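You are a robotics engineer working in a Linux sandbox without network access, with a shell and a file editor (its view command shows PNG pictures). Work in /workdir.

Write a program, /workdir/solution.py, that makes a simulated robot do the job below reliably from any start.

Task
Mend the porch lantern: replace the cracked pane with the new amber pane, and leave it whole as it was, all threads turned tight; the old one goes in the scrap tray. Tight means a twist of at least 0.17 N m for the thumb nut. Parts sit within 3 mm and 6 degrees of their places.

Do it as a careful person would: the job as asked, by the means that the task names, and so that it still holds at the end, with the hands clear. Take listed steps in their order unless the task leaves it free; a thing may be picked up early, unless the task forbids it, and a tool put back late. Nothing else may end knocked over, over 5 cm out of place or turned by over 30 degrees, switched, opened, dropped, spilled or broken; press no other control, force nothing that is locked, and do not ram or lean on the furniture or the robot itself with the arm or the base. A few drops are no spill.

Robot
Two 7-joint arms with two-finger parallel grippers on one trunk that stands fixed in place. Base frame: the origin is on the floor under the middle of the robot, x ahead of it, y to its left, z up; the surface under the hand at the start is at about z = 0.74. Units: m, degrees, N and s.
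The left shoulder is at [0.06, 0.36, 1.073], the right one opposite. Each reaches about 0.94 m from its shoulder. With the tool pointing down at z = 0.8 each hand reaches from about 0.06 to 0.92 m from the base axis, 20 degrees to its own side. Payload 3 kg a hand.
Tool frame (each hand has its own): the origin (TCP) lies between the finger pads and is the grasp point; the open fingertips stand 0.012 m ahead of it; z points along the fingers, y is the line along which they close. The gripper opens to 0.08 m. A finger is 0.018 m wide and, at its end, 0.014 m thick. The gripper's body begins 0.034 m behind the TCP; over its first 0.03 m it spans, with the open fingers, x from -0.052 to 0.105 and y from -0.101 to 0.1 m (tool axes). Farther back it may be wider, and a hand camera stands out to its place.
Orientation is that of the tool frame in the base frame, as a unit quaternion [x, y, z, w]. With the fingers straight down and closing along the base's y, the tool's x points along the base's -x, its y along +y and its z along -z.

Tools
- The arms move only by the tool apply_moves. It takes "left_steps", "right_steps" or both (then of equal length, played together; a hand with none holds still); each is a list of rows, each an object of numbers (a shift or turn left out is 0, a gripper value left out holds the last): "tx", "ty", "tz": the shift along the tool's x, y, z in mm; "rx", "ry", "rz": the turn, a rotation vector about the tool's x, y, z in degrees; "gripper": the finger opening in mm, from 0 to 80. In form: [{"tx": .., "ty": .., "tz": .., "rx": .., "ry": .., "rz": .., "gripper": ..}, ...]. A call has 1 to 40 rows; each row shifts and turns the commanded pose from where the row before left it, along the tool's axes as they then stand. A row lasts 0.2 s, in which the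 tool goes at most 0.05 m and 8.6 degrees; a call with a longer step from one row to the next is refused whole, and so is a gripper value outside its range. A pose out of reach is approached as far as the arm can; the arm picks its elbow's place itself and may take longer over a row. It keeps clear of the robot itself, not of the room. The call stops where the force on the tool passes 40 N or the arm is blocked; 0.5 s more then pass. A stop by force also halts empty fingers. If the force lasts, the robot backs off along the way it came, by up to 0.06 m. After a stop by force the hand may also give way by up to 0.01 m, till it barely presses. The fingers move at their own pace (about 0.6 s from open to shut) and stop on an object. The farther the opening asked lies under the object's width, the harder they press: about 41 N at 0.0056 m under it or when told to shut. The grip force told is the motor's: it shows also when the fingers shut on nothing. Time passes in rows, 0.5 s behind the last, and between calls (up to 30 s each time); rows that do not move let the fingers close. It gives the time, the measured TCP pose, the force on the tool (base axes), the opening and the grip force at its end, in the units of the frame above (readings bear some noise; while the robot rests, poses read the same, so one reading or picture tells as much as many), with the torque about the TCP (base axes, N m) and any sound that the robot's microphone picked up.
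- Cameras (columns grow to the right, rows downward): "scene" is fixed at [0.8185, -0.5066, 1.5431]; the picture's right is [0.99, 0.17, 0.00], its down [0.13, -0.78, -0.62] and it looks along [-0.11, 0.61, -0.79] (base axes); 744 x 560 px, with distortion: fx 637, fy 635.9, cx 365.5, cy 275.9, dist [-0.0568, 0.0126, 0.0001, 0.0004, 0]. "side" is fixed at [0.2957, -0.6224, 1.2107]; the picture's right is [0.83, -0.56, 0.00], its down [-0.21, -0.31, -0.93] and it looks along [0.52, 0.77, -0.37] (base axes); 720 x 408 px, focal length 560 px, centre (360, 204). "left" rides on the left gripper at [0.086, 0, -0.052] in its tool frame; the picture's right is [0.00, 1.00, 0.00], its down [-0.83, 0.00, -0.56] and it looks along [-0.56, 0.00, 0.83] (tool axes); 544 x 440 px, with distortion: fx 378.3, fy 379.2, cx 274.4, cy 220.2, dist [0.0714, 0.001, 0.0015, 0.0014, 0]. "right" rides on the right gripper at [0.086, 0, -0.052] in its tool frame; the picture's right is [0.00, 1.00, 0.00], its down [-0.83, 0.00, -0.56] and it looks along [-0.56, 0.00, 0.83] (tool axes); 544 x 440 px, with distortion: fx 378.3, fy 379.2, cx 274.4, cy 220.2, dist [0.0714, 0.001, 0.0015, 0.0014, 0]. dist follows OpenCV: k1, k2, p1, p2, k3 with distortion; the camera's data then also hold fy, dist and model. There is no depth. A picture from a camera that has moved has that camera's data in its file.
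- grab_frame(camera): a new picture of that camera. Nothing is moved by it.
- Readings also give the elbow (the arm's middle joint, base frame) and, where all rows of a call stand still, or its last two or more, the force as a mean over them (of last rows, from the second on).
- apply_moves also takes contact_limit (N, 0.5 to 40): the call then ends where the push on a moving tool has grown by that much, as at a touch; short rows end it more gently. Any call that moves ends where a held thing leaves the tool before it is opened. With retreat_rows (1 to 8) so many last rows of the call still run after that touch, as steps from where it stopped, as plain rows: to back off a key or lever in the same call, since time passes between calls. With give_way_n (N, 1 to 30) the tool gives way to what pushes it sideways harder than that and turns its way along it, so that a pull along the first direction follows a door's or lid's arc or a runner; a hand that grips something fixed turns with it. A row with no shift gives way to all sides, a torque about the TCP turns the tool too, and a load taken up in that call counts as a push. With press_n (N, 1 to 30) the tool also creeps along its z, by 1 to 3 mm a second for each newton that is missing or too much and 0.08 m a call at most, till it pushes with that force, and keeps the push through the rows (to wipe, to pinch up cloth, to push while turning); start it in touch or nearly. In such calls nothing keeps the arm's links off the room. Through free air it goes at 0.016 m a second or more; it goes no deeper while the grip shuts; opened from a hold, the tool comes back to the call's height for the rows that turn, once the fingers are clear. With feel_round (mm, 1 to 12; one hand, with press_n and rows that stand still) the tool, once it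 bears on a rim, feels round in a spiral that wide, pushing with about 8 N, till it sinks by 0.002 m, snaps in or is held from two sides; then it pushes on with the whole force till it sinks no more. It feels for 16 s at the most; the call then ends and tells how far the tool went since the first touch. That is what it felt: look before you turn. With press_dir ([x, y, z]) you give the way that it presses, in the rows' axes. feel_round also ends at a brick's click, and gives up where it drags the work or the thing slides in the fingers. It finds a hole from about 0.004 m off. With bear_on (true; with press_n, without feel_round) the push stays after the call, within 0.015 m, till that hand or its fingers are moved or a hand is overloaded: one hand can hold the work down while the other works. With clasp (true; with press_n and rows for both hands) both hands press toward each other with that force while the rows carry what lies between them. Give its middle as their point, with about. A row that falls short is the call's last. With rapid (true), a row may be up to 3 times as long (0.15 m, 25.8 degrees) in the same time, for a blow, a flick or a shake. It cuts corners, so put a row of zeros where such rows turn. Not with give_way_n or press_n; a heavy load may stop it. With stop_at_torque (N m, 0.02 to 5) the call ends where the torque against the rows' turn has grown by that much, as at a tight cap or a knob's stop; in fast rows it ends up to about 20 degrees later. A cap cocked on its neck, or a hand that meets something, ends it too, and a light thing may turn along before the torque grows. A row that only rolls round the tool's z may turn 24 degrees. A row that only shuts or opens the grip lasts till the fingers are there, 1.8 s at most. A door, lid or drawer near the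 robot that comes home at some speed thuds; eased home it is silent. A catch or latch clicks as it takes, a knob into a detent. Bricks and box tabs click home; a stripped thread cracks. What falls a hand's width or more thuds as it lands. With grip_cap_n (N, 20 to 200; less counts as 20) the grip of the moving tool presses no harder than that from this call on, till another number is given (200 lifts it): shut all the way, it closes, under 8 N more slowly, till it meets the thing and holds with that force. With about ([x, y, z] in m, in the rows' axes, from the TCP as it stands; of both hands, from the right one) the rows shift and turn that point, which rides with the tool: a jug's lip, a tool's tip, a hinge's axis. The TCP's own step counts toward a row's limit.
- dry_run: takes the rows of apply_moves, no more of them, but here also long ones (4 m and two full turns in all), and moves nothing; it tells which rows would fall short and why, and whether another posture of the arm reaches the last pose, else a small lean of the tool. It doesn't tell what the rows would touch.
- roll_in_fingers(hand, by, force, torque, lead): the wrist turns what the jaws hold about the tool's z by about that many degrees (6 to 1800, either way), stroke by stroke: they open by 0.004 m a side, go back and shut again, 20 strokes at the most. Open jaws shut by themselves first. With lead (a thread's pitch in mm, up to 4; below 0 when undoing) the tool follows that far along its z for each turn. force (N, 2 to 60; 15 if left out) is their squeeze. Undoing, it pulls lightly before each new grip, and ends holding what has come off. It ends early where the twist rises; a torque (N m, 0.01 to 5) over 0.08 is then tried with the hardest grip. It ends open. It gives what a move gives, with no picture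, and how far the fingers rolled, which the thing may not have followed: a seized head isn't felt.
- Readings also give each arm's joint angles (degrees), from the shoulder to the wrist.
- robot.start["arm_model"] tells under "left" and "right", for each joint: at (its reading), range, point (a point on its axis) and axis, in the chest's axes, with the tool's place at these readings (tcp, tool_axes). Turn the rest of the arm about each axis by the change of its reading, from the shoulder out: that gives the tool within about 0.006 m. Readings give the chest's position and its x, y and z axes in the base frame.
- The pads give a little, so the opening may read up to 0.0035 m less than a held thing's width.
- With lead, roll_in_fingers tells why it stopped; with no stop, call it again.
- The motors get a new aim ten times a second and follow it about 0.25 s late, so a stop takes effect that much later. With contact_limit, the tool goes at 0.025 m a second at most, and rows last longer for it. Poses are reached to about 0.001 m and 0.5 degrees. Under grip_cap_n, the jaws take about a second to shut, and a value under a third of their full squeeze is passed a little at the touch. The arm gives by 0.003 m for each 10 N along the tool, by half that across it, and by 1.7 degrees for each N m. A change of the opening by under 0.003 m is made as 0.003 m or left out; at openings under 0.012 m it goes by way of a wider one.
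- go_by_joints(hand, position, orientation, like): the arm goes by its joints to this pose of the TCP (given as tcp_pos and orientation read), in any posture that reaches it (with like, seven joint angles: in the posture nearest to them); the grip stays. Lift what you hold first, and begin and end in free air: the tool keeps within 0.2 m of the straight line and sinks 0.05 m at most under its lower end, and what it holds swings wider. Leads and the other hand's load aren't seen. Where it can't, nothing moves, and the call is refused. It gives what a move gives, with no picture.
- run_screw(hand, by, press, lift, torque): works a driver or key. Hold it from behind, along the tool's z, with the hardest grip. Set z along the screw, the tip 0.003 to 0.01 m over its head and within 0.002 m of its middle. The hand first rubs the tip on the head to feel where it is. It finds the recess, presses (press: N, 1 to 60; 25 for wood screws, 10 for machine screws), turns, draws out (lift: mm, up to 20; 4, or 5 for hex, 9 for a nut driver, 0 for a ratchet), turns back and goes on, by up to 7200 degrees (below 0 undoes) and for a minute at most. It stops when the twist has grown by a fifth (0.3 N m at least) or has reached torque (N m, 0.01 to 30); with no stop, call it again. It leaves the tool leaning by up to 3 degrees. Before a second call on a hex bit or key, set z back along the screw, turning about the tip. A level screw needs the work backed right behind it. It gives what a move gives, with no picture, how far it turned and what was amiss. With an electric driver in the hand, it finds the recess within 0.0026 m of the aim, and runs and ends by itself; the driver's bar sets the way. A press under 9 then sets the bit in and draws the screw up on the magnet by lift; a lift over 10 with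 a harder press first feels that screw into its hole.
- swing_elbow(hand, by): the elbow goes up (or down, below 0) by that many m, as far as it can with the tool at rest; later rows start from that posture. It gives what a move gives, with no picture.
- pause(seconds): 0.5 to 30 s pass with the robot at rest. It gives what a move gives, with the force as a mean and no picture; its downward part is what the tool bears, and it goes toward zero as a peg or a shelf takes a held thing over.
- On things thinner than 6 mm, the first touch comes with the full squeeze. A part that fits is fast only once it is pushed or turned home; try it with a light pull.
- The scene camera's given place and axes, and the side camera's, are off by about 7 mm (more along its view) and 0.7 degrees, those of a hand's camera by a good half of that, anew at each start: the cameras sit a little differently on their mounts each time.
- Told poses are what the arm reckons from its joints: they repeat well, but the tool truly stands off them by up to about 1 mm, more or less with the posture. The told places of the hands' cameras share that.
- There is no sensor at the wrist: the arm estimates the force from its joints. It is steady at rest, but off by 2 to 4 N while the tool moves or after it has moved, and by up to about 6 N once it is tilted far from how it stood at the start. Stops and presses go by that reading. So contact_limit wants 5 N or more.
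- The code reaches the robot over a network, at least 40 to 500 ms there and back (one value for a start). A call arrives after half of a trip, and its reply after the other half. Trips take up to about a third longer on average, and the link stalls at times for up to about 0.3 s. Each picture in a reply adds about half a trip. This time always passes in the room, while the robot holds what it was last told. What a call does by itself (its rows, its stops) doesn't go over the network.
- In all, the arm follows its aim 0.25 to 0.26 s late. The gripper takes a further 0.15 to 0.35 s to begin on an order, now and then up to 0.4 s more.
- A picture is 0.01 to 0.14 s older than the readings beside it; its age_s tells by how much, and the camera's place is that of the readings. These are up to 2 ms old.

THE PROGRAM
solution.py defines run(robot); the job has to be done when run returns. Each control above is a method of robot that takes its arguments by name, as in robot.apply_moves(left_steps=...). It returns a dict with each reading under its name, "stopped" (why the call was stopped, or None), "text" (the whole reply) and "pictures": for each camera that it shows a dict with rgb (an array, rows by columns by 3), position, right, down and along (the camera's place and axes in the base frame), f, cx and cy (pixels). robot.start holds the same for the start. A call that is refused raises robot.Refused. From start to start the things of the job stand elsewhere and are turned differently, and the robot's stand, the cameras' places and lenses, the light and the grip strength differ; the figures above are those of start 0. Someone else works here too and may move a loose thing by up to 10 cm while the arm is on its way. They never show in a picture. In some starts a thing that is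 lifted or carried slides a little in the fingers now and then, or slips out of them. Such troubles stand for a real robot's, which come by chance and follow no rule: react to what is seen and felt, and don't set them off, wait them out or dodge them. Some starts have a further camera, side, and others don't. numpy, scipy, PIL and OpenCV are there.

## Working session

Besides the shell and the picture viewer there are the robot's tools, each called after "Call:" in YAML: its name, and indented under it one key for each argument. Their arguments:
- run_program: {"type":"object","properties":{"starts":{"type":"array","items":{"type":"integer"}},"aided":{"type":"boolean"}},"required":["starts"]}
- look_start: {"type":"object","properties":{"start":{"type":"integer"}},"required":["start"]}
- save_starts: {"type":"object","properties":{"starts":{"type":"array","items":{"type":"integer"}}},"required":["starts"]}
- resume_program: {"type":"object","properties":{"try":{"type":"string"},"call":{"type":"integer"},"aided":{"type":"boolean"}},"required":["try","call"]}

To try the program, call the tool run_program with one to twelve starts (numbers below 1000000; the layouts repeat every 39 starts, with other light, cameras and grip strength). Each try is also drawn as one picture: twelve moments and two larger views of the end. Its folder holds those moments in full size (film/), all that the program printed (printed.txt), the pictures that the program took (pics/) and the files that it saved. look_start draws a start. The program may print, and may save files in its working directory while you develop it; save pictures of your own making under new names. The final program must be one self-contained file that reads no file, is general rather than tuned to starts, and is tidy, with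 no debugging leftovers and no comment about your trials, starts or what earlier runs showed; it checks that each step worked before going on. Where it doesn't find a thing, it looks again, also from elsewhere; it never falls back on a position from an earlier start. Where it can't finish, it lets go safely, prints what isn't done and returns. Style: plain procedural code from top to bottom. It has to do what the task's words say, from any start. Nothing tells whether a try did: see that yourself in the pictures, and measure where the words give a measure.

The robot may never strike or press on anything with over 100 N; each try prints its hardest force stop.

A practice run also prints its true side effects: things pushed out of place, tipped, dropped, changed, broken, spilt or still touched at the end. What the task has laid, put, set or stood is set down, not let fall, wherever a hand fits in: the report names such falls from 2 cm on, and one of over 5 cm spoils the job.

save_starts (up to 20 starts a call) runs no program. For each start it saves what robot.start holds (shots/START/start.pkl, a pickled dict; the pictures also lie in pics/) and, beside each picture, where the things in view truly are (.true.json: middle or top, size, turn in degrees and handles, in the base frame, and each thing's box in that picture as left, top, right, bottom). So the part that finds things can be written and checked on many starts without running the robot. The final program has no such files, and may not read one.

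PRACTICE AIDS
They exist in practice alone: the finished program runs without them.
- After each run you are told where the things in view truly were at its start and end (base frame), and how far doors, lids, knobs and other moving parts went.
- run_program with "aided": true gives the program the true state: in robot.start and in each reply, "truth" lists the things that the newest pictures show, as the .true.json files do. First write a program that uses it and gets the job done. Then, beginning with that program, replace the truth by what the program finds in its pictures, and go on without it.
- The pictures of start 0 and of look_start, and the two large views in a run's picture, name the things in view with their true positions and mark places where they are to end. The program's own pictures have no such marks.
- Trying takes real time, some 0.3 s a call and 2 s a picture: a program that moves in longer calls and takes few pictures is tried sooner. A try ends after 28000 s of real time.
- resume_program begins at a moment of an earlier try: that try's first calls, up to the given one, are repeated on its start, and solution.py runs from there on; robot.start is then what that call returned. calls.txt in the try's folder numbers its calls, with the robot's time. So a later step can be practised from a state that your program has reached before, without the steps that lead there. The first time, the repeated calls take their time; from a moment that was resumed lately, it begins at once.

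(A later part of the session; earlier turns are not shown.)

Call:
run_program:
  starts: [12,16,17,18,19,20,21,22]
  aided: true

```text
start 12: the program ran to its end; ended at 1254 s after 659 calls; force stops 0; side effects: none; picture: runs/019_start12/film.png
truly, at the start (base frame, m): amber pane middle [0.712, 0.105, 0.807], turned -2.0 degrees; amber pane middle [0.728, -0.101, 0.817], turned 0.0 degrees; amber pane middle [0.774, -0.055, 0.817], turned 90.0 degrees; amber pane middle [0.728, -0.009, 0.817], turned -180.0 degrees; lantern roof middle [0.728, -0.055, 0.905], turned -90.0 degrees; thumb nut middle [0.682, -0.009, 0.889], turned -90.0 degrees; thumb nut middle [0.774, -0.101, 0.889], turned -90.0 degrees; cracked pane middle [0.682, -0.055, 0.817], turned -90.0 degrees; scrap tray top [0.758, -0.29, 0.744], turned -90.0 degrees; pane stand middle [0.712, 0.108, 0.755], turned -2.0 degrees; pine blank middle [0.748, 0.233, 0.749], turned 0.0 degrees; lantern frame middle [0.728, -0.055, 0.815], turned -90.0 degrees; aluminum fence middle [0.748, 0.317, 0.766], turned 0.0 degrees; stop peg middle [0.708, 0.368, 0.767], turned -90.0 degrees; scrap tray middle [0.758, -0.29, 0.752], turned -90.0 degrees
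truly, at the end (base frame, m): amber pane middle [0.682, -0.053, 0.817], turned -90.0 degrees; amber pane middle [0.774, -0.053, 0.817], turned 90.0 degrees; amber pane middle [0.727, -0.007, 0.817], turned -180.0 degrees; lantern roof middle [0.727, -0.054, 0.905], turned -90.0 degrees; thumb nut middle [0.681, -0.008, 0.889], turned 98.0 degrees; thumb nut middle [0.773, -0.099, 0.889], turned 49.0 degrees; cracked pane middle [0.775, -0.291, 0.745], turned -90.0 degrees; scrap tray top [0.758, -0.29, 0.744], turned -90.0 degrees
The lantern is mended.
clock 1253.7 pics 104 cpu 71

start 16: the program ran to its end; ended at 1436 s after 651 calls; force stops 0; side effects: none; picture: runs/019_start16/film.png
truly, at the start (base frame, m): amber pane middle [0.594, 0.219, 0.807], turned 4.0 degrees; amber pane middle [0.678, -0.001, 0.817], turned 0.0 degrees; amber pane middle [0.724, 0.045, 0.817], turned 90.0 degrees; amber pane middle [0.678, 0.091, 0.817], turned -180.0 degrees; lantern roof middle [0.678, 0.045, 0.905], turned -90.0 degrees; thumb nut middle [0.632, 0.091, 0.889], turned -90.0 degrees; thumb nut middle [0.724, -0.001, 0.889], turned -90.0 degrees; cracked pane middle [0.632, 0.045, 0.817], turned -90.0 degrees; scrap tray top [0.708, -0.19, 0.744], turned -90.0 degrees; scrap tray middle [0.708, -0.19, 0.752], turned -90.0 degrees; pane stand middle [0.593, 0.222, 0.755], turned 4.0 degrees; lantern frame middle [0.678, 0.045, 0.815], turned -90.0 degrees; pine blank middle [0.698, 0.333, 0.749], turned 0.0 degrees; aluminum fence middle [0.698, 0.417, 0.766], turned 0.0 degrees; stop peg middle [0.658, 0.468, 0.767], turned -90.0 degrees
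truly, at the end (base frame, m): amber pane middle [0.632, 0.043, 0.817], turned -90.0 degrees; amber pane middle [0.678, -0.003, 0.817], turned 1.0 degrees; amber pane middle [0.725, 0.044, 0.817], turned 90.0 degrees; lantern roof middle [0.678, 0.044, 0.905], turned -90.0 degrees; thumb nut middle [0.632, 0.089, 0.889], turned 77.0 degrees; thumb nut middle [0.724, -0.002, 0.889], turned 73.0 degrees; cracked pane middle [0.725, -0.19, 0.745], turned -90.0 degrees; scrap tray top [0.708, -0.19, 0.744], turned -90.0 degrees; star knob middle [0.57, 0.545, 0.752], turned 90.0 degrees; stop peg middle [0.658, 0.468, 0.767], turned -90.0 degrees
The lantern is mended.
clock 1435.6 pics 113 cpu 80

start 17: the program ran to its end; ended at 602 s after 313 calls; force stops 0; side effects: lantern frame was pushed out of place; picture: runs/019_start17/film.png
truly, at the start (base frame, m): amber pane middle [0.793, 0.333, 0.807], turned -4.0 degrees; amber pane middle [0.678, 0.099, 0.817], turned 0.0 degrees; amber pane middle [0.724, 0.145, 0.817], turned 90.0 degrees; amber pane middle [0.678, 0.191, 0.817], turned -180.0 degrees; lantern roof middle [0.678, 0.145, 0.905], turned -90.0 degrees; thumb nut middle [0.632, 0.191, 0.889], turned -90.0 degrees; thumb nut middle [0.724, 0.099, 0.889], turned -90.0 degrees; cracked pane middle [0.632, 0.145, 0.817], turned -90.0 degrees; scrap tray top [0.708, -0.09, 0.744], turned -90.0 degrees; pine blank middle [0.698, 0.433, 0.749], turned 0.0 degrees; aluminum fence middle [0.698, 0.517, 0.766], turned 0.0 degrees; stop peg middle [0.658, 0.568, 0.767], turned -90.0 degrees; peg holder middle [0.698, 0.54, 0.75], turned -90.0 degrees; lantern frame middle [0.678, 0.145, 0.815], turned -90.0 degrees; pane stand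 middle [0.793, 0.336, 0.755], turned -4.0 degrees; stop peg middle [0.738, 0.568, 0.767], turned -90.0 degrees
truly, at the end (base frame, m): amber pane middle [0.294, 0.077, 0.741], turned -55.0 degrees; amber pane middle [0.461, 0.022, 0.817], turned 3.0 degrees; amber pane middle [0.505, 0.07, 0.817], turned 93.0 degrees; amber pane middle [0.456, 0.113, 0.817], turned -177.0 degrees; lantern roof middle [0.448, -0.156, 0.767], turned -86.0 degrees; thumb nut middle [0.449, 0.31, 0.747], turned -11.0 degrees; thumb nut middle [0.49, 0.373, 0.747], turned -11.0 degrees; cracked pane middle [0.726, -0.092, 0.745], turned -90.0 degrees; scrap tray top [0.708, -0.09, 0.744], turned -90.0 degrees; star knob middle [0.57, 0.645, 0.752], turned 90.0 degrees; stop peg middle [0.658, 0.568, 0.767], turned -90.0 degrees; aluminum fence middle [0.698, 0.517, 0.766], turned 0.0 degrees
Stopped, as the new pane has dropped. Not done: fit new pane, put roof on, put nuts on, put lantern back
clock 602.3 pics 61 cpu 55

start 18: the program ran to its end; ended at 632 s after 324 calls; force stops 0; side effects: lantern frame was pushed out of place; picture: runs/019_start18/film.png
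truly, at the start (base frame, m): amber pane middle [0.775, 0.282, 0.807], turned -29.0 degrees; amber pane middle [0.678, 0.049, 0.817], turned 0.0 degrees; amber pane middle [0.678, 0.141, 0.817], turned -180.0 degrees; lantern roof middle [0.678, 0.095, 0.905], turned -90.0 degrees; thumb nut middle [0.632, 0.141, 0.889], turned -90.0 degrees; thumb nut middle [0.724, 0.049, 0.889], turned -90.0 degrees; cracked pane middle [0.632, 0.095, 0.817], turned -90.0 degrees; scrap tray top [0.708, -0.14, 0.744], turned -90.0 degrees; scrap tray middle [0.708, -0.14, 0.752], turned -90.0 degrees; lantern frame middle [0.678, 0.095, 0.815], turned -90.0 degrees; lantern leaflet middle [0.924, -0.072, 0.873], turned -92.0 degrees
truly, at the end (base frame, m): amber pane middle [0.402, 0.15, 0.781], turned -26.0 degrees; amber pane middle [0.458, 0.021, 0.817], turned 1.0 degrees; amber pane middle [0.503, 0.068, 0.817], turned 91.0 degrees; amber pane middle [0.456, 0.113, 0.817], turned -179.0 degrees; lantern roof middle [0.45, -0.164, 0.767], turned -89.0 degrees; thumb nut middle [0.447, 0.306, 0.747], turned -22.0 degrees; thumb nut middle [0.508, 0.265, 0.747], turned -7.0 degrees; cracked pane middle [0.725, -0.14, 0.745], turned -90.0 degrees; scrap tray top [0.708, -0.14, 0.744], turned -90.0 degrees; star knob middle [0.57, 0.595, 0.752], turned 90.0 degrees; stop peg middle [0.658, 0.518, 0.767], turned -90.0 degrees
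Stopped, as the new pane has dropped. Not done: fit new pane, put roof on, put nuts on, put lantern back
clock 631.6 pics 60 cpu 53

start 19: the program ran to its end; ended at 1384 s after 650 calls; force stops 0; side effects: none; picture: runs/019_start19/film.png
truly, at the start (base frame, m): amber pane middle [0.695, 0.287, 0.807], turned -14.0 degrees; amber pane middle [0.678, 0.099, 0.817], turned 0.0 degrees; amber pane middle [0.678, 0.191, 0.817], turned -180.0 degrees; lantern roof middle [0.678, 0.145, 0.905], turned -90.0 degrees; thumb nut middle [0.632, 0.191, 0.889], turned -90.0 degrees; thumb nut middle [0.724, 0.099, 0.889], turned -90.0 degrees; cracked pane middle [0.632, 0.145, 0.817], turned -90.0 degrees; scrap tray top [0.708, -0.09, 0.744], turned -90.0 degrees; scrap tray middle [0.708, -0.09, 0.752], turned -90.0 degrees; pane stand middle [0.696, 0.289, 0.755], turned -14.0 degrees
truly, at the end (base frame, m): amber pane middle [0.632, 0.145, 0.817], turned -90.0 degrees; amber pane middle [0.678, 0.192, 0.817], turned 180.0 degrees; lantern roof middle [0.677, 0.145, 0.905], turned -90.0 degrees; thumb nut middle [0.632, 0.191, 0.889], turned 74.0 degrees; thumb nut middle [0.723, 0.099, 0.889], turned 77.0 degrees; cracked pane middle [0.725, -0.091, 0.745], turned -90.0 degrees; scrap tray top [0.708, -0.09, 0.744], turned -90.0 degrees; stop peg middle [0.658, 0.568, 0.767], turned -90.0 degrees; aluminum fence middle [0.698, 0.517, 0.766], turned 0.0 degrees
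The lantern is mended.
clock 1383.3 pics 103 cpu 73

start 20: the program ran to its end; ended at 1355 s after 689 calls; force stops 0; side effects: none; picture: runs/019_start20/film.png
truly, at the start (base frame, m): amber pane middle [0.594, 0.19, 0.807], turned 7.0 degrees; amber pane middle [0.678, -0.051, 0.817], turned 0.0 degrees; amber pane middle [0.678, 0.041, 0.817], turned -180.0 degrees; lantern roof middle [0.678, -0.005, 0.905], turned -90.0 degrees; thumb nut middle [0.632, 0.041, 0.889], turned -90.0 degrees; thumb nut middle [0.724, -0.051, 0.889], turned -90.0 degrees; cracked pane middle [0.632, -0.005, 0.817], turned -90.0 degrees; scrap tray top [0.708, -0.24, 0.744], turned -90.0 degrees; pane stand middle [0.594, 0.193, 0.755], turned 7.0 degrees; aluminum fence middle [0.698, 0.367, 0.766], turned 0.0 degrees; pine blank middle [0.698, 0.283, 0.749], turned 0.0 degrees; stop peg middle [0.658, 0.418, 0.767], turned -90.0 degrees; peg holder middle [0.698, 0.39, 0.75], turned -90.0 degrees; scrap tray middle [0.708, -0.24, 0.752], turned -90.0 degrees; stop peg middle [0.738, 0.418, 0.767], turned -90.0 degrees; star knob middle [0.57, 0.495, 0.752], turned 90.0 degrees
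truly, at the end (base frame, m): amber pane middle [0.632, -0.006, 0.817], turned -90.0 degrees; amber pane middle [0.678, -0.052, 0.817], turned 0.0 degrees; amber pane middle [0.678, 0.041, 0.817], turned 180.0 degrees; lantern roof middle [0.678, -0.006, 0.905], turned -90.0 degrees; thumb nut middle [0.632, 0.04, 0.889], turned 80.0 degrees; thumb nut middle [0.724, -0.052, 0.889], turned 48.0 degrees; cracked pane middle [0.725, -0.241, 0.745], turned -90.0 degrees; scrap tray top [0.708, -0.24, 0.744], turned -90.0 degrees; star knob middle [0.57, 0.495, 0.752], turned 90.0 degrees
The lantern is mended.
clock 1354.5 pics 109 cpu 81

start 21: the program ran to its end; ended at 125 s after 62 calls; force stops 0; side effects: lantern frame tipped; lantern frame was pushed out of place; picture: runs/019_start21/film.png
truly, at the start (base frame, m): amber pane middle [0.781, 0.274, 0.807], turned 23.0 degrees; amber pane middle [0.728, 0.049, 0.817], turned 0.0 degrees; amber pane middle [0.728, 0.141, 0.817], turned -180.0 degrees; lantern roof middle [0.728, 0.095, 0.905], turned -90.0 degrees; thumb nut middle [0.682, 0.141, 0.889], turned -90.0 degrees; thumb nut middle [0.774, 0.049, 0.889], turned -90.0 degrees; cracked pane middle [0.682, 0.095, 0.817], turned -90.0 degrees; scrap tray top [0.758, -0.14, 0.744], turned -90.0 degrees; pine blank middle [0.748, 0.383, 0.749], turned 0.0 degrees; stop peg middle [0.708, 0.518, 0.767], turned -90.0 degrees; aluminum fence middle [0.748, 0.467, 0.766], turned 0.0 degrees; star knob middle [0.62, 0.595, 0.752], turned 90.0 degrees; pane stand middle [0.779, 0.277, 0.755], turned 23.0 degrees; peg holder middle [0.748, 0.49, 0.75], turned -90.0 degrees
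truly, at the end (base frame, m): amber pane middle [0.781, 0.274, 0.807], turned 23.0 degrees; amber pane middle [0.535, 0.023, 0.801], turned -3.0 degrees; amber pane middle [0.532, 0.069, 0.847], turned 95.0 degrees; amber pane middle [0.526, 0.116, 0.802], turned 177.0 degrees; lantern roof middle [0.444, 0.061, 0.805], turned -85.0 degrees; thumb nut middle [0.455, 0.109, 0.758], turned -85.0 degrees; thumb nut middle [0.466, 0.017, 0.85], turned -85.0 degrees; cracked pane middle [0.529, 0.07, 0.755], turned -85.0 degrees; scrap tray top [0.758, -0.14, 0.744], turned -90.0 degrees; star knob middle [0.62, 0.595, 0.752], turned 90.0 degrees
Stopped, as the lantern is not to be seen. Not done: bring lantern near, find cracked pane, take nuts off, take roof off, scrap old pane, fit new pane, put roof on, put nuts on, put lantern back
clock 124.5 pics 20 cpu 20

start 22: the program ran to its end; ended at 592 s after 267 calls; force stops 0; side effects: lantern frame was pushed out of place; picture: runs/019_start22/film.png
truly, at the start (base frame, m): amber pane middle [0.663, 0.271, 0.807], turned -32.0 degrees; amber pane middle [0.678, 0.049, 0.817], turned 0.0 degrees; amber pane middle [0.724, 0.095, 0.817], turned 90.0 degrees; amber pane middle [0.678, 0.141, 0.817], turned -180.0 degrees; lantern roof middle [0.678, 0.095, 0.905], turned -90.0 degrees; thumb nut middle [0.632, 0.141, 0.889], turned -90.0 degrees; thumb nut middle [0.724, 0.049, 0.889], turned -90.0 degrees; cracked pane middle [0.632, 0.095, 0.817], turned -90.0 degrees; scrap tray top [0.708, -0.14, 0.744], turned -90.0 degrees; pane stand middle [0.665, 0.274, 0.755], turned -32.0 degrees; aluminum fence middle [0.698, 0.467, 0.766], turned 0.0 degrees; pine blank middle [0.698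, 0.383, 0.749], turned 0.0 degrees; stop peg middle [0.658, 0.518, 0.767], turned -90.0 degrees; peg holder middle [0.698, 0.49, 0.75], turned -90.0 degrees; stop peg middle [0.738, 0.518, 0.767], turned -90.0 degrees; lantern frame middle [0.678, 0.095, 0.815], turned -90.0 degrees
truly, at the end (base frame, m): amber pane middle [0.663, 0.271, 0.807], turned -32.0 degrees; amber pane middle [0.46, 0.017, 0.817], turned -1.0 degrees; amber pane middle [0.506, 0.063, 0.817], turned 90.0 degrees; amber pane middle [0.459, 0.11, 0.817], turned 180.0 degrees; lantern roof middle [0.449, -0.116, 0.767], turned -83.0 degrees; thumb nut middle [0.449, 0.305, 0.747], turned -10.0 degrees; thumb nut middle [0.497, 0.359, 0.747], turned -2.0 degrees; cracked pane middle [0.413, 0.063, 0.817], turned -90.0 degrees; scrap tray top [0.708, -0.14, 0.744], turned -90.0 degrees
Stopped, as there is no free place on the table. Not done: take roof off, scrap old pane, fit new pane, put roof on, put nuts on, put lantern back
clock 591.4 pics 50 cpu 42
```

```bash
cd /workdir && cat dev/lg.sh && cat dev/wrap.py && wc -l src/* && ls runs | tail -20
```

```text
#!/bin/sh
# condensed log: only stops, misses, None, step headers
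for f in "$@"; do echo "== $f"; grep -E '^>|!|MISS|None|False|held_pane|regrip|clear_roof|tip_nut|lantern_turn #.* -?[0-9]{2,}\.' runs/$f/log.txt | sed 's/the force on the tool changed.*/F/; s/the torque grew.*/TQ/' | cut -c1-110; done


# ---- development logging ----
import pickle, sys, time, traceback
def log(*a):
    with open('log.txt','a') as f: print(*a,file=f)
def _fmt(x):
    if isinstance(x,np.ndarray): return '['+' '.join(('%.4f'%v if abs(v)<2 else '%.1f'%v) for v in x.ravel()[:9])+']'
    if isinstance(x,(list,tuple)): return '('+','.join(_fmt(v) for v in x)+')'
    if isinstance(x,dict): return 'view'
    if isinstance(x,(float,np.floating)): return '%.4g'%x
    return getattr(x,'__name__',str(x))
_D={'depth':0,'n':0,'truth':None}
def _truth(p,names):
    ts=[t for t in _D['truth'] or [] if t['name'] in names and 'centre' in t]
    if not ts or p is None: return ''
    t=min(ts,key=lambda t:apart(t['centre'],p))
    return ' T:%s d%s z%.3f y%.0f t%s'%(t['name'].split()[-1],np.round((p[:2]-t['centre'][:2])*1000,1).tolist(),t['centre'][2],t['yaw'],t['tilt'])
def picture(hand):
    r=state['robot'].grab_frame(camera=hand); _D['n']+=1; _D['truth']=r.get('truth'); f=sys._getframe(1)
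    while f.f_code.co_name in('look','w','grasp','seek'): f=f.f_back
    pickle.dump({**state['now'],**r,'mount':state['mounts'].get(hand)},open('%03d_%s.pkl'%(_D['n'],f.f_code.co_name),'wb'))
    return developed(r['pictures'][hand],state['mounts'].get(hand))
_NAMES={'see_held_roof':['lantern roof'],'see_roof':['lantern roof'],'see_frame':['lantern frame'],'see_tray':['scrap tray'],'see_new_pane':['amber pane'],'see_nut':['thumb nut']}
def _wrap(name,enter):
    g=globals()[name]
    def w(*a,**k):
        ind=' '*_D['depth']
        if enter: log(ind+'> %s t%.0f'%(name,state['now']['clock']),*[_fmt(x) for x in a])
        _D['depth']+=1; _D['q']=''
        try: r=g(*a,**k)
        finally: _D['depth']-=1
        if r is not None or not enter: log(ind+'%s #%d %s%s'%(name,_D['n'],_fmt(r),_D['q'] if not enter else '')+(_truth(r,_NAMES[name]) if name in _NAMES else ''))
        return r
    w.__name__=name; globals()[name]=w
_match=match
def match(*a,**k):
    r=_match(*a,**k); _D['q']=' q%.2f'%r[1]; return r
_play=play
def play(hand,rows,**o):
    r=_play(hand,rows,**o); n=state['now']; snd=[l for l in n['text'].split('\n') if 'sound' in l]
    if r or snd or 'feel_round' in o: log(' '*_D['depth']+'! t%.0f %s %s y%.0f w%s'%(n['clock'],hand[0],_fmt(tool(hand)[0]),tool(hand)[1],reading(hand,'gripper_width')),(n['stopped'] or 'feel'*('feel_round' in o)).split('): ')[-1][:52],*snd)
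    return r
for _n in 'see_held_roof see_roof see_frame see_tray see_new_pane see_nut see_stud see_nuts_on see_cracks see_pane_top solve_mount free_place held_pane lies_in_tray set_down'.split(): _wrap(_n,False)
for _n in 'bring_lantern_near find_cracked_pane take_nuts_off take_roof_off scrap_old_pane fit_new_pane put_roof_on put_nuts_on put_lantern_back move_lantern calibrate unscrew lantern_turn lift_nut_off run_nut clear_roof fetch_nut centre_nut tip_nut_over start_nut tighten regrip_pane lower_into_slots lay_in_tray take_new_pane withdraw'.split(): _wrap(_n,True)
_spin=spin
def spin(hand,deg,rate=24.0,**o):
    a=reading(hand,'ft_torque')[2]; y=tool(hand)[1]; r=_spin(hand,deg,rate,**o)
    if rate<=8: log(' '*_D['depth']+'spin %.0f of %.0f Tz %.3f > %.3f Fz %.1f'%(tool(hand)[1]-y,deg,a,reading(hand,'ft_torque')[2],reading(hand,'wrist_force')[2]))
    return r
_straighten=straighten
def straighten(hand):
    a=reading(hand,'joint angles'); t=state['now']['clock']; p=tool(hand)[0]; _straighten(hand); b=reading(hand,'joint angles')
    if state['now']['clock']>t: log(' '*_D['depth']+'straighten',hand[0],'%.1fs'%(state['now']['clock']-t),np.round(a).astype(int),np.round(b).astype(int),np.round((tool(hand)[0]-p)*1000),state['now']['stopped'] or '')
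_grasp=grasp
def grasp(hand,*a):
    r=_grasp(hand,*a); log(' '*_D['depth']+'grasp %s t%.0f %s w%s'%('ok' if r is not None else 'MISS',state['now']['clock'],_fmt(tool(hand)[0]),reading(hand,'gripper_width'))); return r
_run=run
def run(robot):
    t=time.process_time()
    try: _run(robot)
    except Exception: print(traceback.format_exc()[-700:])
    print('clock',state['now']['clock'],'pics',_D['n'],'cpu %.0f'%(time.process_time()-t))
  727 src/job.py
  200 src/motion.py
  153 src/things.py
  183 src/vision.py
 1263 total
017_start5
017_start6
017_start7
017_start8
018_start10
018_start11
018_start12
018_start13
018_start14
018_start15
018_start16
018_start9
019_start12
019_start16
019_start17
019_start18
019_start19
019_start20
019_start21
019_start22
```

```bash
cd /workdir && cat src/motion.py
```

```text
"""Mends the porch lantern: thumb nuts and roof off, cracked pane into the tray, new pane in, roof and nuts on.

Lengths are in m, angles in degrees and finger openings in mm. A pose is (x, y, z, yaw) in the base frame.
"""
import cv2
import numpy as np
from scipy.optimize import least_squares
from scipy.spatial.transform import Rotation

TABLE = 0.74
SEAT, POST_TOP, ROOF_TOP, STUD_TOP, NUT_TOP = TABLE + np.array([0.018, 0.138, 0.142, 0.151, 0.156])
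PANE_W, PANE_H, PANE_T = 0.083, 0.119, 0.003
SIDE = 0.046  # from the lantern's middle to its panes and studs
KNOB = 0.038  # the grip on the knob, above the roof's underside
NUT_GRIP = TABLE + 0.1615  # the lowest grip on a nut at which the gripper's body clears the knob
THREAD = 2190  # a nut's turn from tight to free
STROKE = 288
OVER_LANTERN, OVER_WITH_PANE = TABLE + 0.22, TABLE + 0.3
ELBOW_ROOM = 0.19  # from the lantern's middle to where a hand can work on the table
SHOULDER = {"left": np.array([0.06, 0.36]), "right": np.array([0.06, -0.36])}
REST = {"left": np.array([0.44, 0.62, 1.12]), "right": np.array([0.48, -0.6, 1.12])}
UP = np.array([0.0, 0.0, 1.0])
UPRIGHT = np.zeros(3)

state = {}


# Geometry

def wrap(angle, near=0.0, period=360.0):
    return (angle - near + period / 2) % period - period / 2 + near


def heading(yaw):
    return np.array([np.cos(np.radians(yaw)), np.sin(np.radians(yaw)), 0.0])


def turn(yaw):
    return np.column_stack([heading(yaw), heading(yaw + 90), UP])


def rotation(vector):
    return Rotation.from_rotvec(vector, degrees=True).as_matrix()


def at(xy, *rest):
    return np.array([xy[0], xy[1], *rest], float)


def apart(a, b):
    return np.hypot(a[0] - b[0], a[1] - b[1])


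def bearing(a, b):
    return np.degrees(np.arctan2(b[1] - a[1], b[0] - a[0]))


def pointing_down(yaw, lean=UPRIGHT):
    """The tool's axes with the fingers down and the camera looking towards the yaw."""
    return turn(yaw) @ np.diag([-1.0, 1.0, -1.0]) @ rotation(lean)


def nearest_hand(place):
    return min(SHOULDER, key=lambda hand: apart(SHOULDER[hand], place))


def mid_yaw(hand, place):
    """The middle of the wrist's range at that place."""
    return bearing(SHOULDER[hand], place) + (-45 if hand == "left" else 45)


def handy_yaw(hand, place, yaw, period=360.0, span=150.0):
    middle = mid_yaw(hand, place)
    return np.clip(wrap(yaw, middle, period), middle - span, middle + span)


# Moving the hands. The moves return True if they were stopped.

def reading(hand, name):
    return state["now"][hand + "_" + name]


def tool(hand):
    """The tool's position, its yaw as far as the wrist is wound, and its lean."""
    position = np.array(reading(hand, "tcp_pos"), float)
    axes = Rotation.from_quat(reading(hand, "orientation")).as_matrix()
    wrist = reading(hand, "joint angles")[6] * (1 if hand == "left" else -1)
    yaw = wrap(np.degrees(np.arctan2(-axes[0, 1], axes[1, 1])), wrist + bearing(SHOULDER[hand], position))
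    return position, yaw, Rotation.from_matrix(pointing_down(yaw).T @ axes).as_rotvec(degrees=True)


def play(hand, rows, **options):
    rows = [{key: float(value) for key, value in row.items()} for row in rows]
    for first in range(0, len(rows), 40):
        state["now"] = state["robot"].apply_moves(**{hand + "_steps": rows[first:first + 40]}, **options)
        if state["now"]["stopped"]:
            return True
    return False


def move(hand, position, yaw=None, lean=UPRIGHT, step=0.04, opening=None, **options):
    start, first_yaw, first_lean = tool(hand)
    way, swing, tip = position - start, 0.0 if yaw is None else yaw - first_yaw, lean - first_lean
    count = int(max(np.linalg.norm(way) / step, np.hypot(swing, np.linalg.norm(tip)) / 7.5)) + 1
    rows, axes = [], pointing_down(first_yaw, first_lean)
    for part in np.arange(1, count + 1) / count:
        goal = pointing_down(first_yaw + part * swing, first_lean + part * tip)
        values = [*axes.T @ way * 1000 / count, *Rotation.from_matrix(axes.T @ goal).as_rotvec(degrees=True)]
        rows.append(dict(zip(("tx", "ty", "tz", "rx", "ry", "rz"), values)))
        axes = goal
    if opening is not None:
        rows[0]["gripper"] = opening
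    return play(hand, rows, **options)


def settle(hand, position, yaw, lean=UPRIGHT, within=0.0007, **options):
    """Goes to the pose and corrects what is left. True if the tool is there."""
    if move(hand, position, yaw, lean, **options):
        return False
    for _ in range(8):
        here, yaw_now, lean_now = tool(hand)
        if np.linalg.norm(here - position) < within and np.linalg.norm([yaw_now - yaw, *lean_now - lean]) < 0.45:
            return True
        if move(hand, here + 0.6 * (position - here), yaw_now + 0.6 * (yaw - yaw_now), lean_now + 0.6 * (lean - lean_now)):
            return False
    return np.linalg.norm(tool(hand)[0] - position) < 0.003


def shift(hand, by, step=0.02, **options):
    count = int(np.linalg.norm(by) / step) + 1
    values = pointing_down(*tool(hand)[1:]).T @ by * 1000 / count
    return play(hand, [dict(zip(("tx", "ty", "tz"), values))] * count, **options)


def spin(hand, degrees, rate=24.0, **options):
    """Rolls the tool about its own axis, anticlockwise from above."""
    count = int(abs(degrees) / rate - 1e-6) + 1
    return play(hand, [{"rz": -degrees / count}] * count, **options)


def feel_round(hand, width):
    play(hand, [{}] * 3, press_n=8, feel_round=width)


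def grip(hand, opening):
    play(hand, [{"gripper": opening}])
    state["shut"][hand] = opening == 0
    return reading(hand, "gripper_width")


def holding(hand):
    return state["shut"][hand] and reading(hand, "gripper_width") > 0.001


def let_go(hand, opening, rise=0.04):
    grip(hand, opening)
    shift(hand, rise * UP)


def safe_height(hand):
    return OVER_WITH_PANE if holding(hand) and reading(hand, "gripper_width") < 0.006 else OVER_LANTERN


def straighten(hand):
    """Brings the elbow back over the arm once it has wandered, so that the wrist has its full range."""
    joints = reading(hand, "joint angles")
    if abs(joints[2]) < 40 and abs(joints[1] * np.sin(np.radians(joints[2]))) < 12:
        return
    here, yaw, _ = tool(hand)
    move(hand, at(here, max(here[2], OVER_WITH_PANE)), yaw)
    sense, ahead = 1 if hand == "left" else -1, bearing(SHOULDER[hand], here)
    like = [-sense * ahead, joints[1] * np.cos(np.radians(joints[2])), 0, joints[3], 0, joints[5], sense * (yaw - ahead)]
    try:
        state["now"] = state["robot"].go_by_joints(hand=hand, position=reading(hand, "tcp_pos"),
                                                   orientation=reading(hand, "orientation"), like=[float(a) for a in like])
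    except state["robot"].Refused:
        state["now"] = state["robot"].swing_elbow(hand=hand, by=0.1)


def travel(hand, position, yaw, opening=None):
    """Up, across and down, once the other hand is out of the way."""
    if state["working"] not in (None, hand):
        rest(state["working"])
    state["working"] = hand
    if opening is not None:
        state["shut"][hand] = False
    if not holding(hand):
        straighten(hand)
    here, yaw_now, _ = tool(hand)
    safe, step = safe_height(hand), 0.03 if holding(hand) else 0.045
    if here[2] < safe - 0.005 and move(hand, at(here, safe), yaw_now, step=step):
        return True
    if move(hand, at(position, max(position[2], safe)), yaw, step=step, opening=opening):
        return True
    return position[2] < safe - 0.005 and move(hand, position, yaw, contact_limit=12)


def rest(hand):
    travel(hand, REST[hand], 0.0)
    state["working"] = None
```

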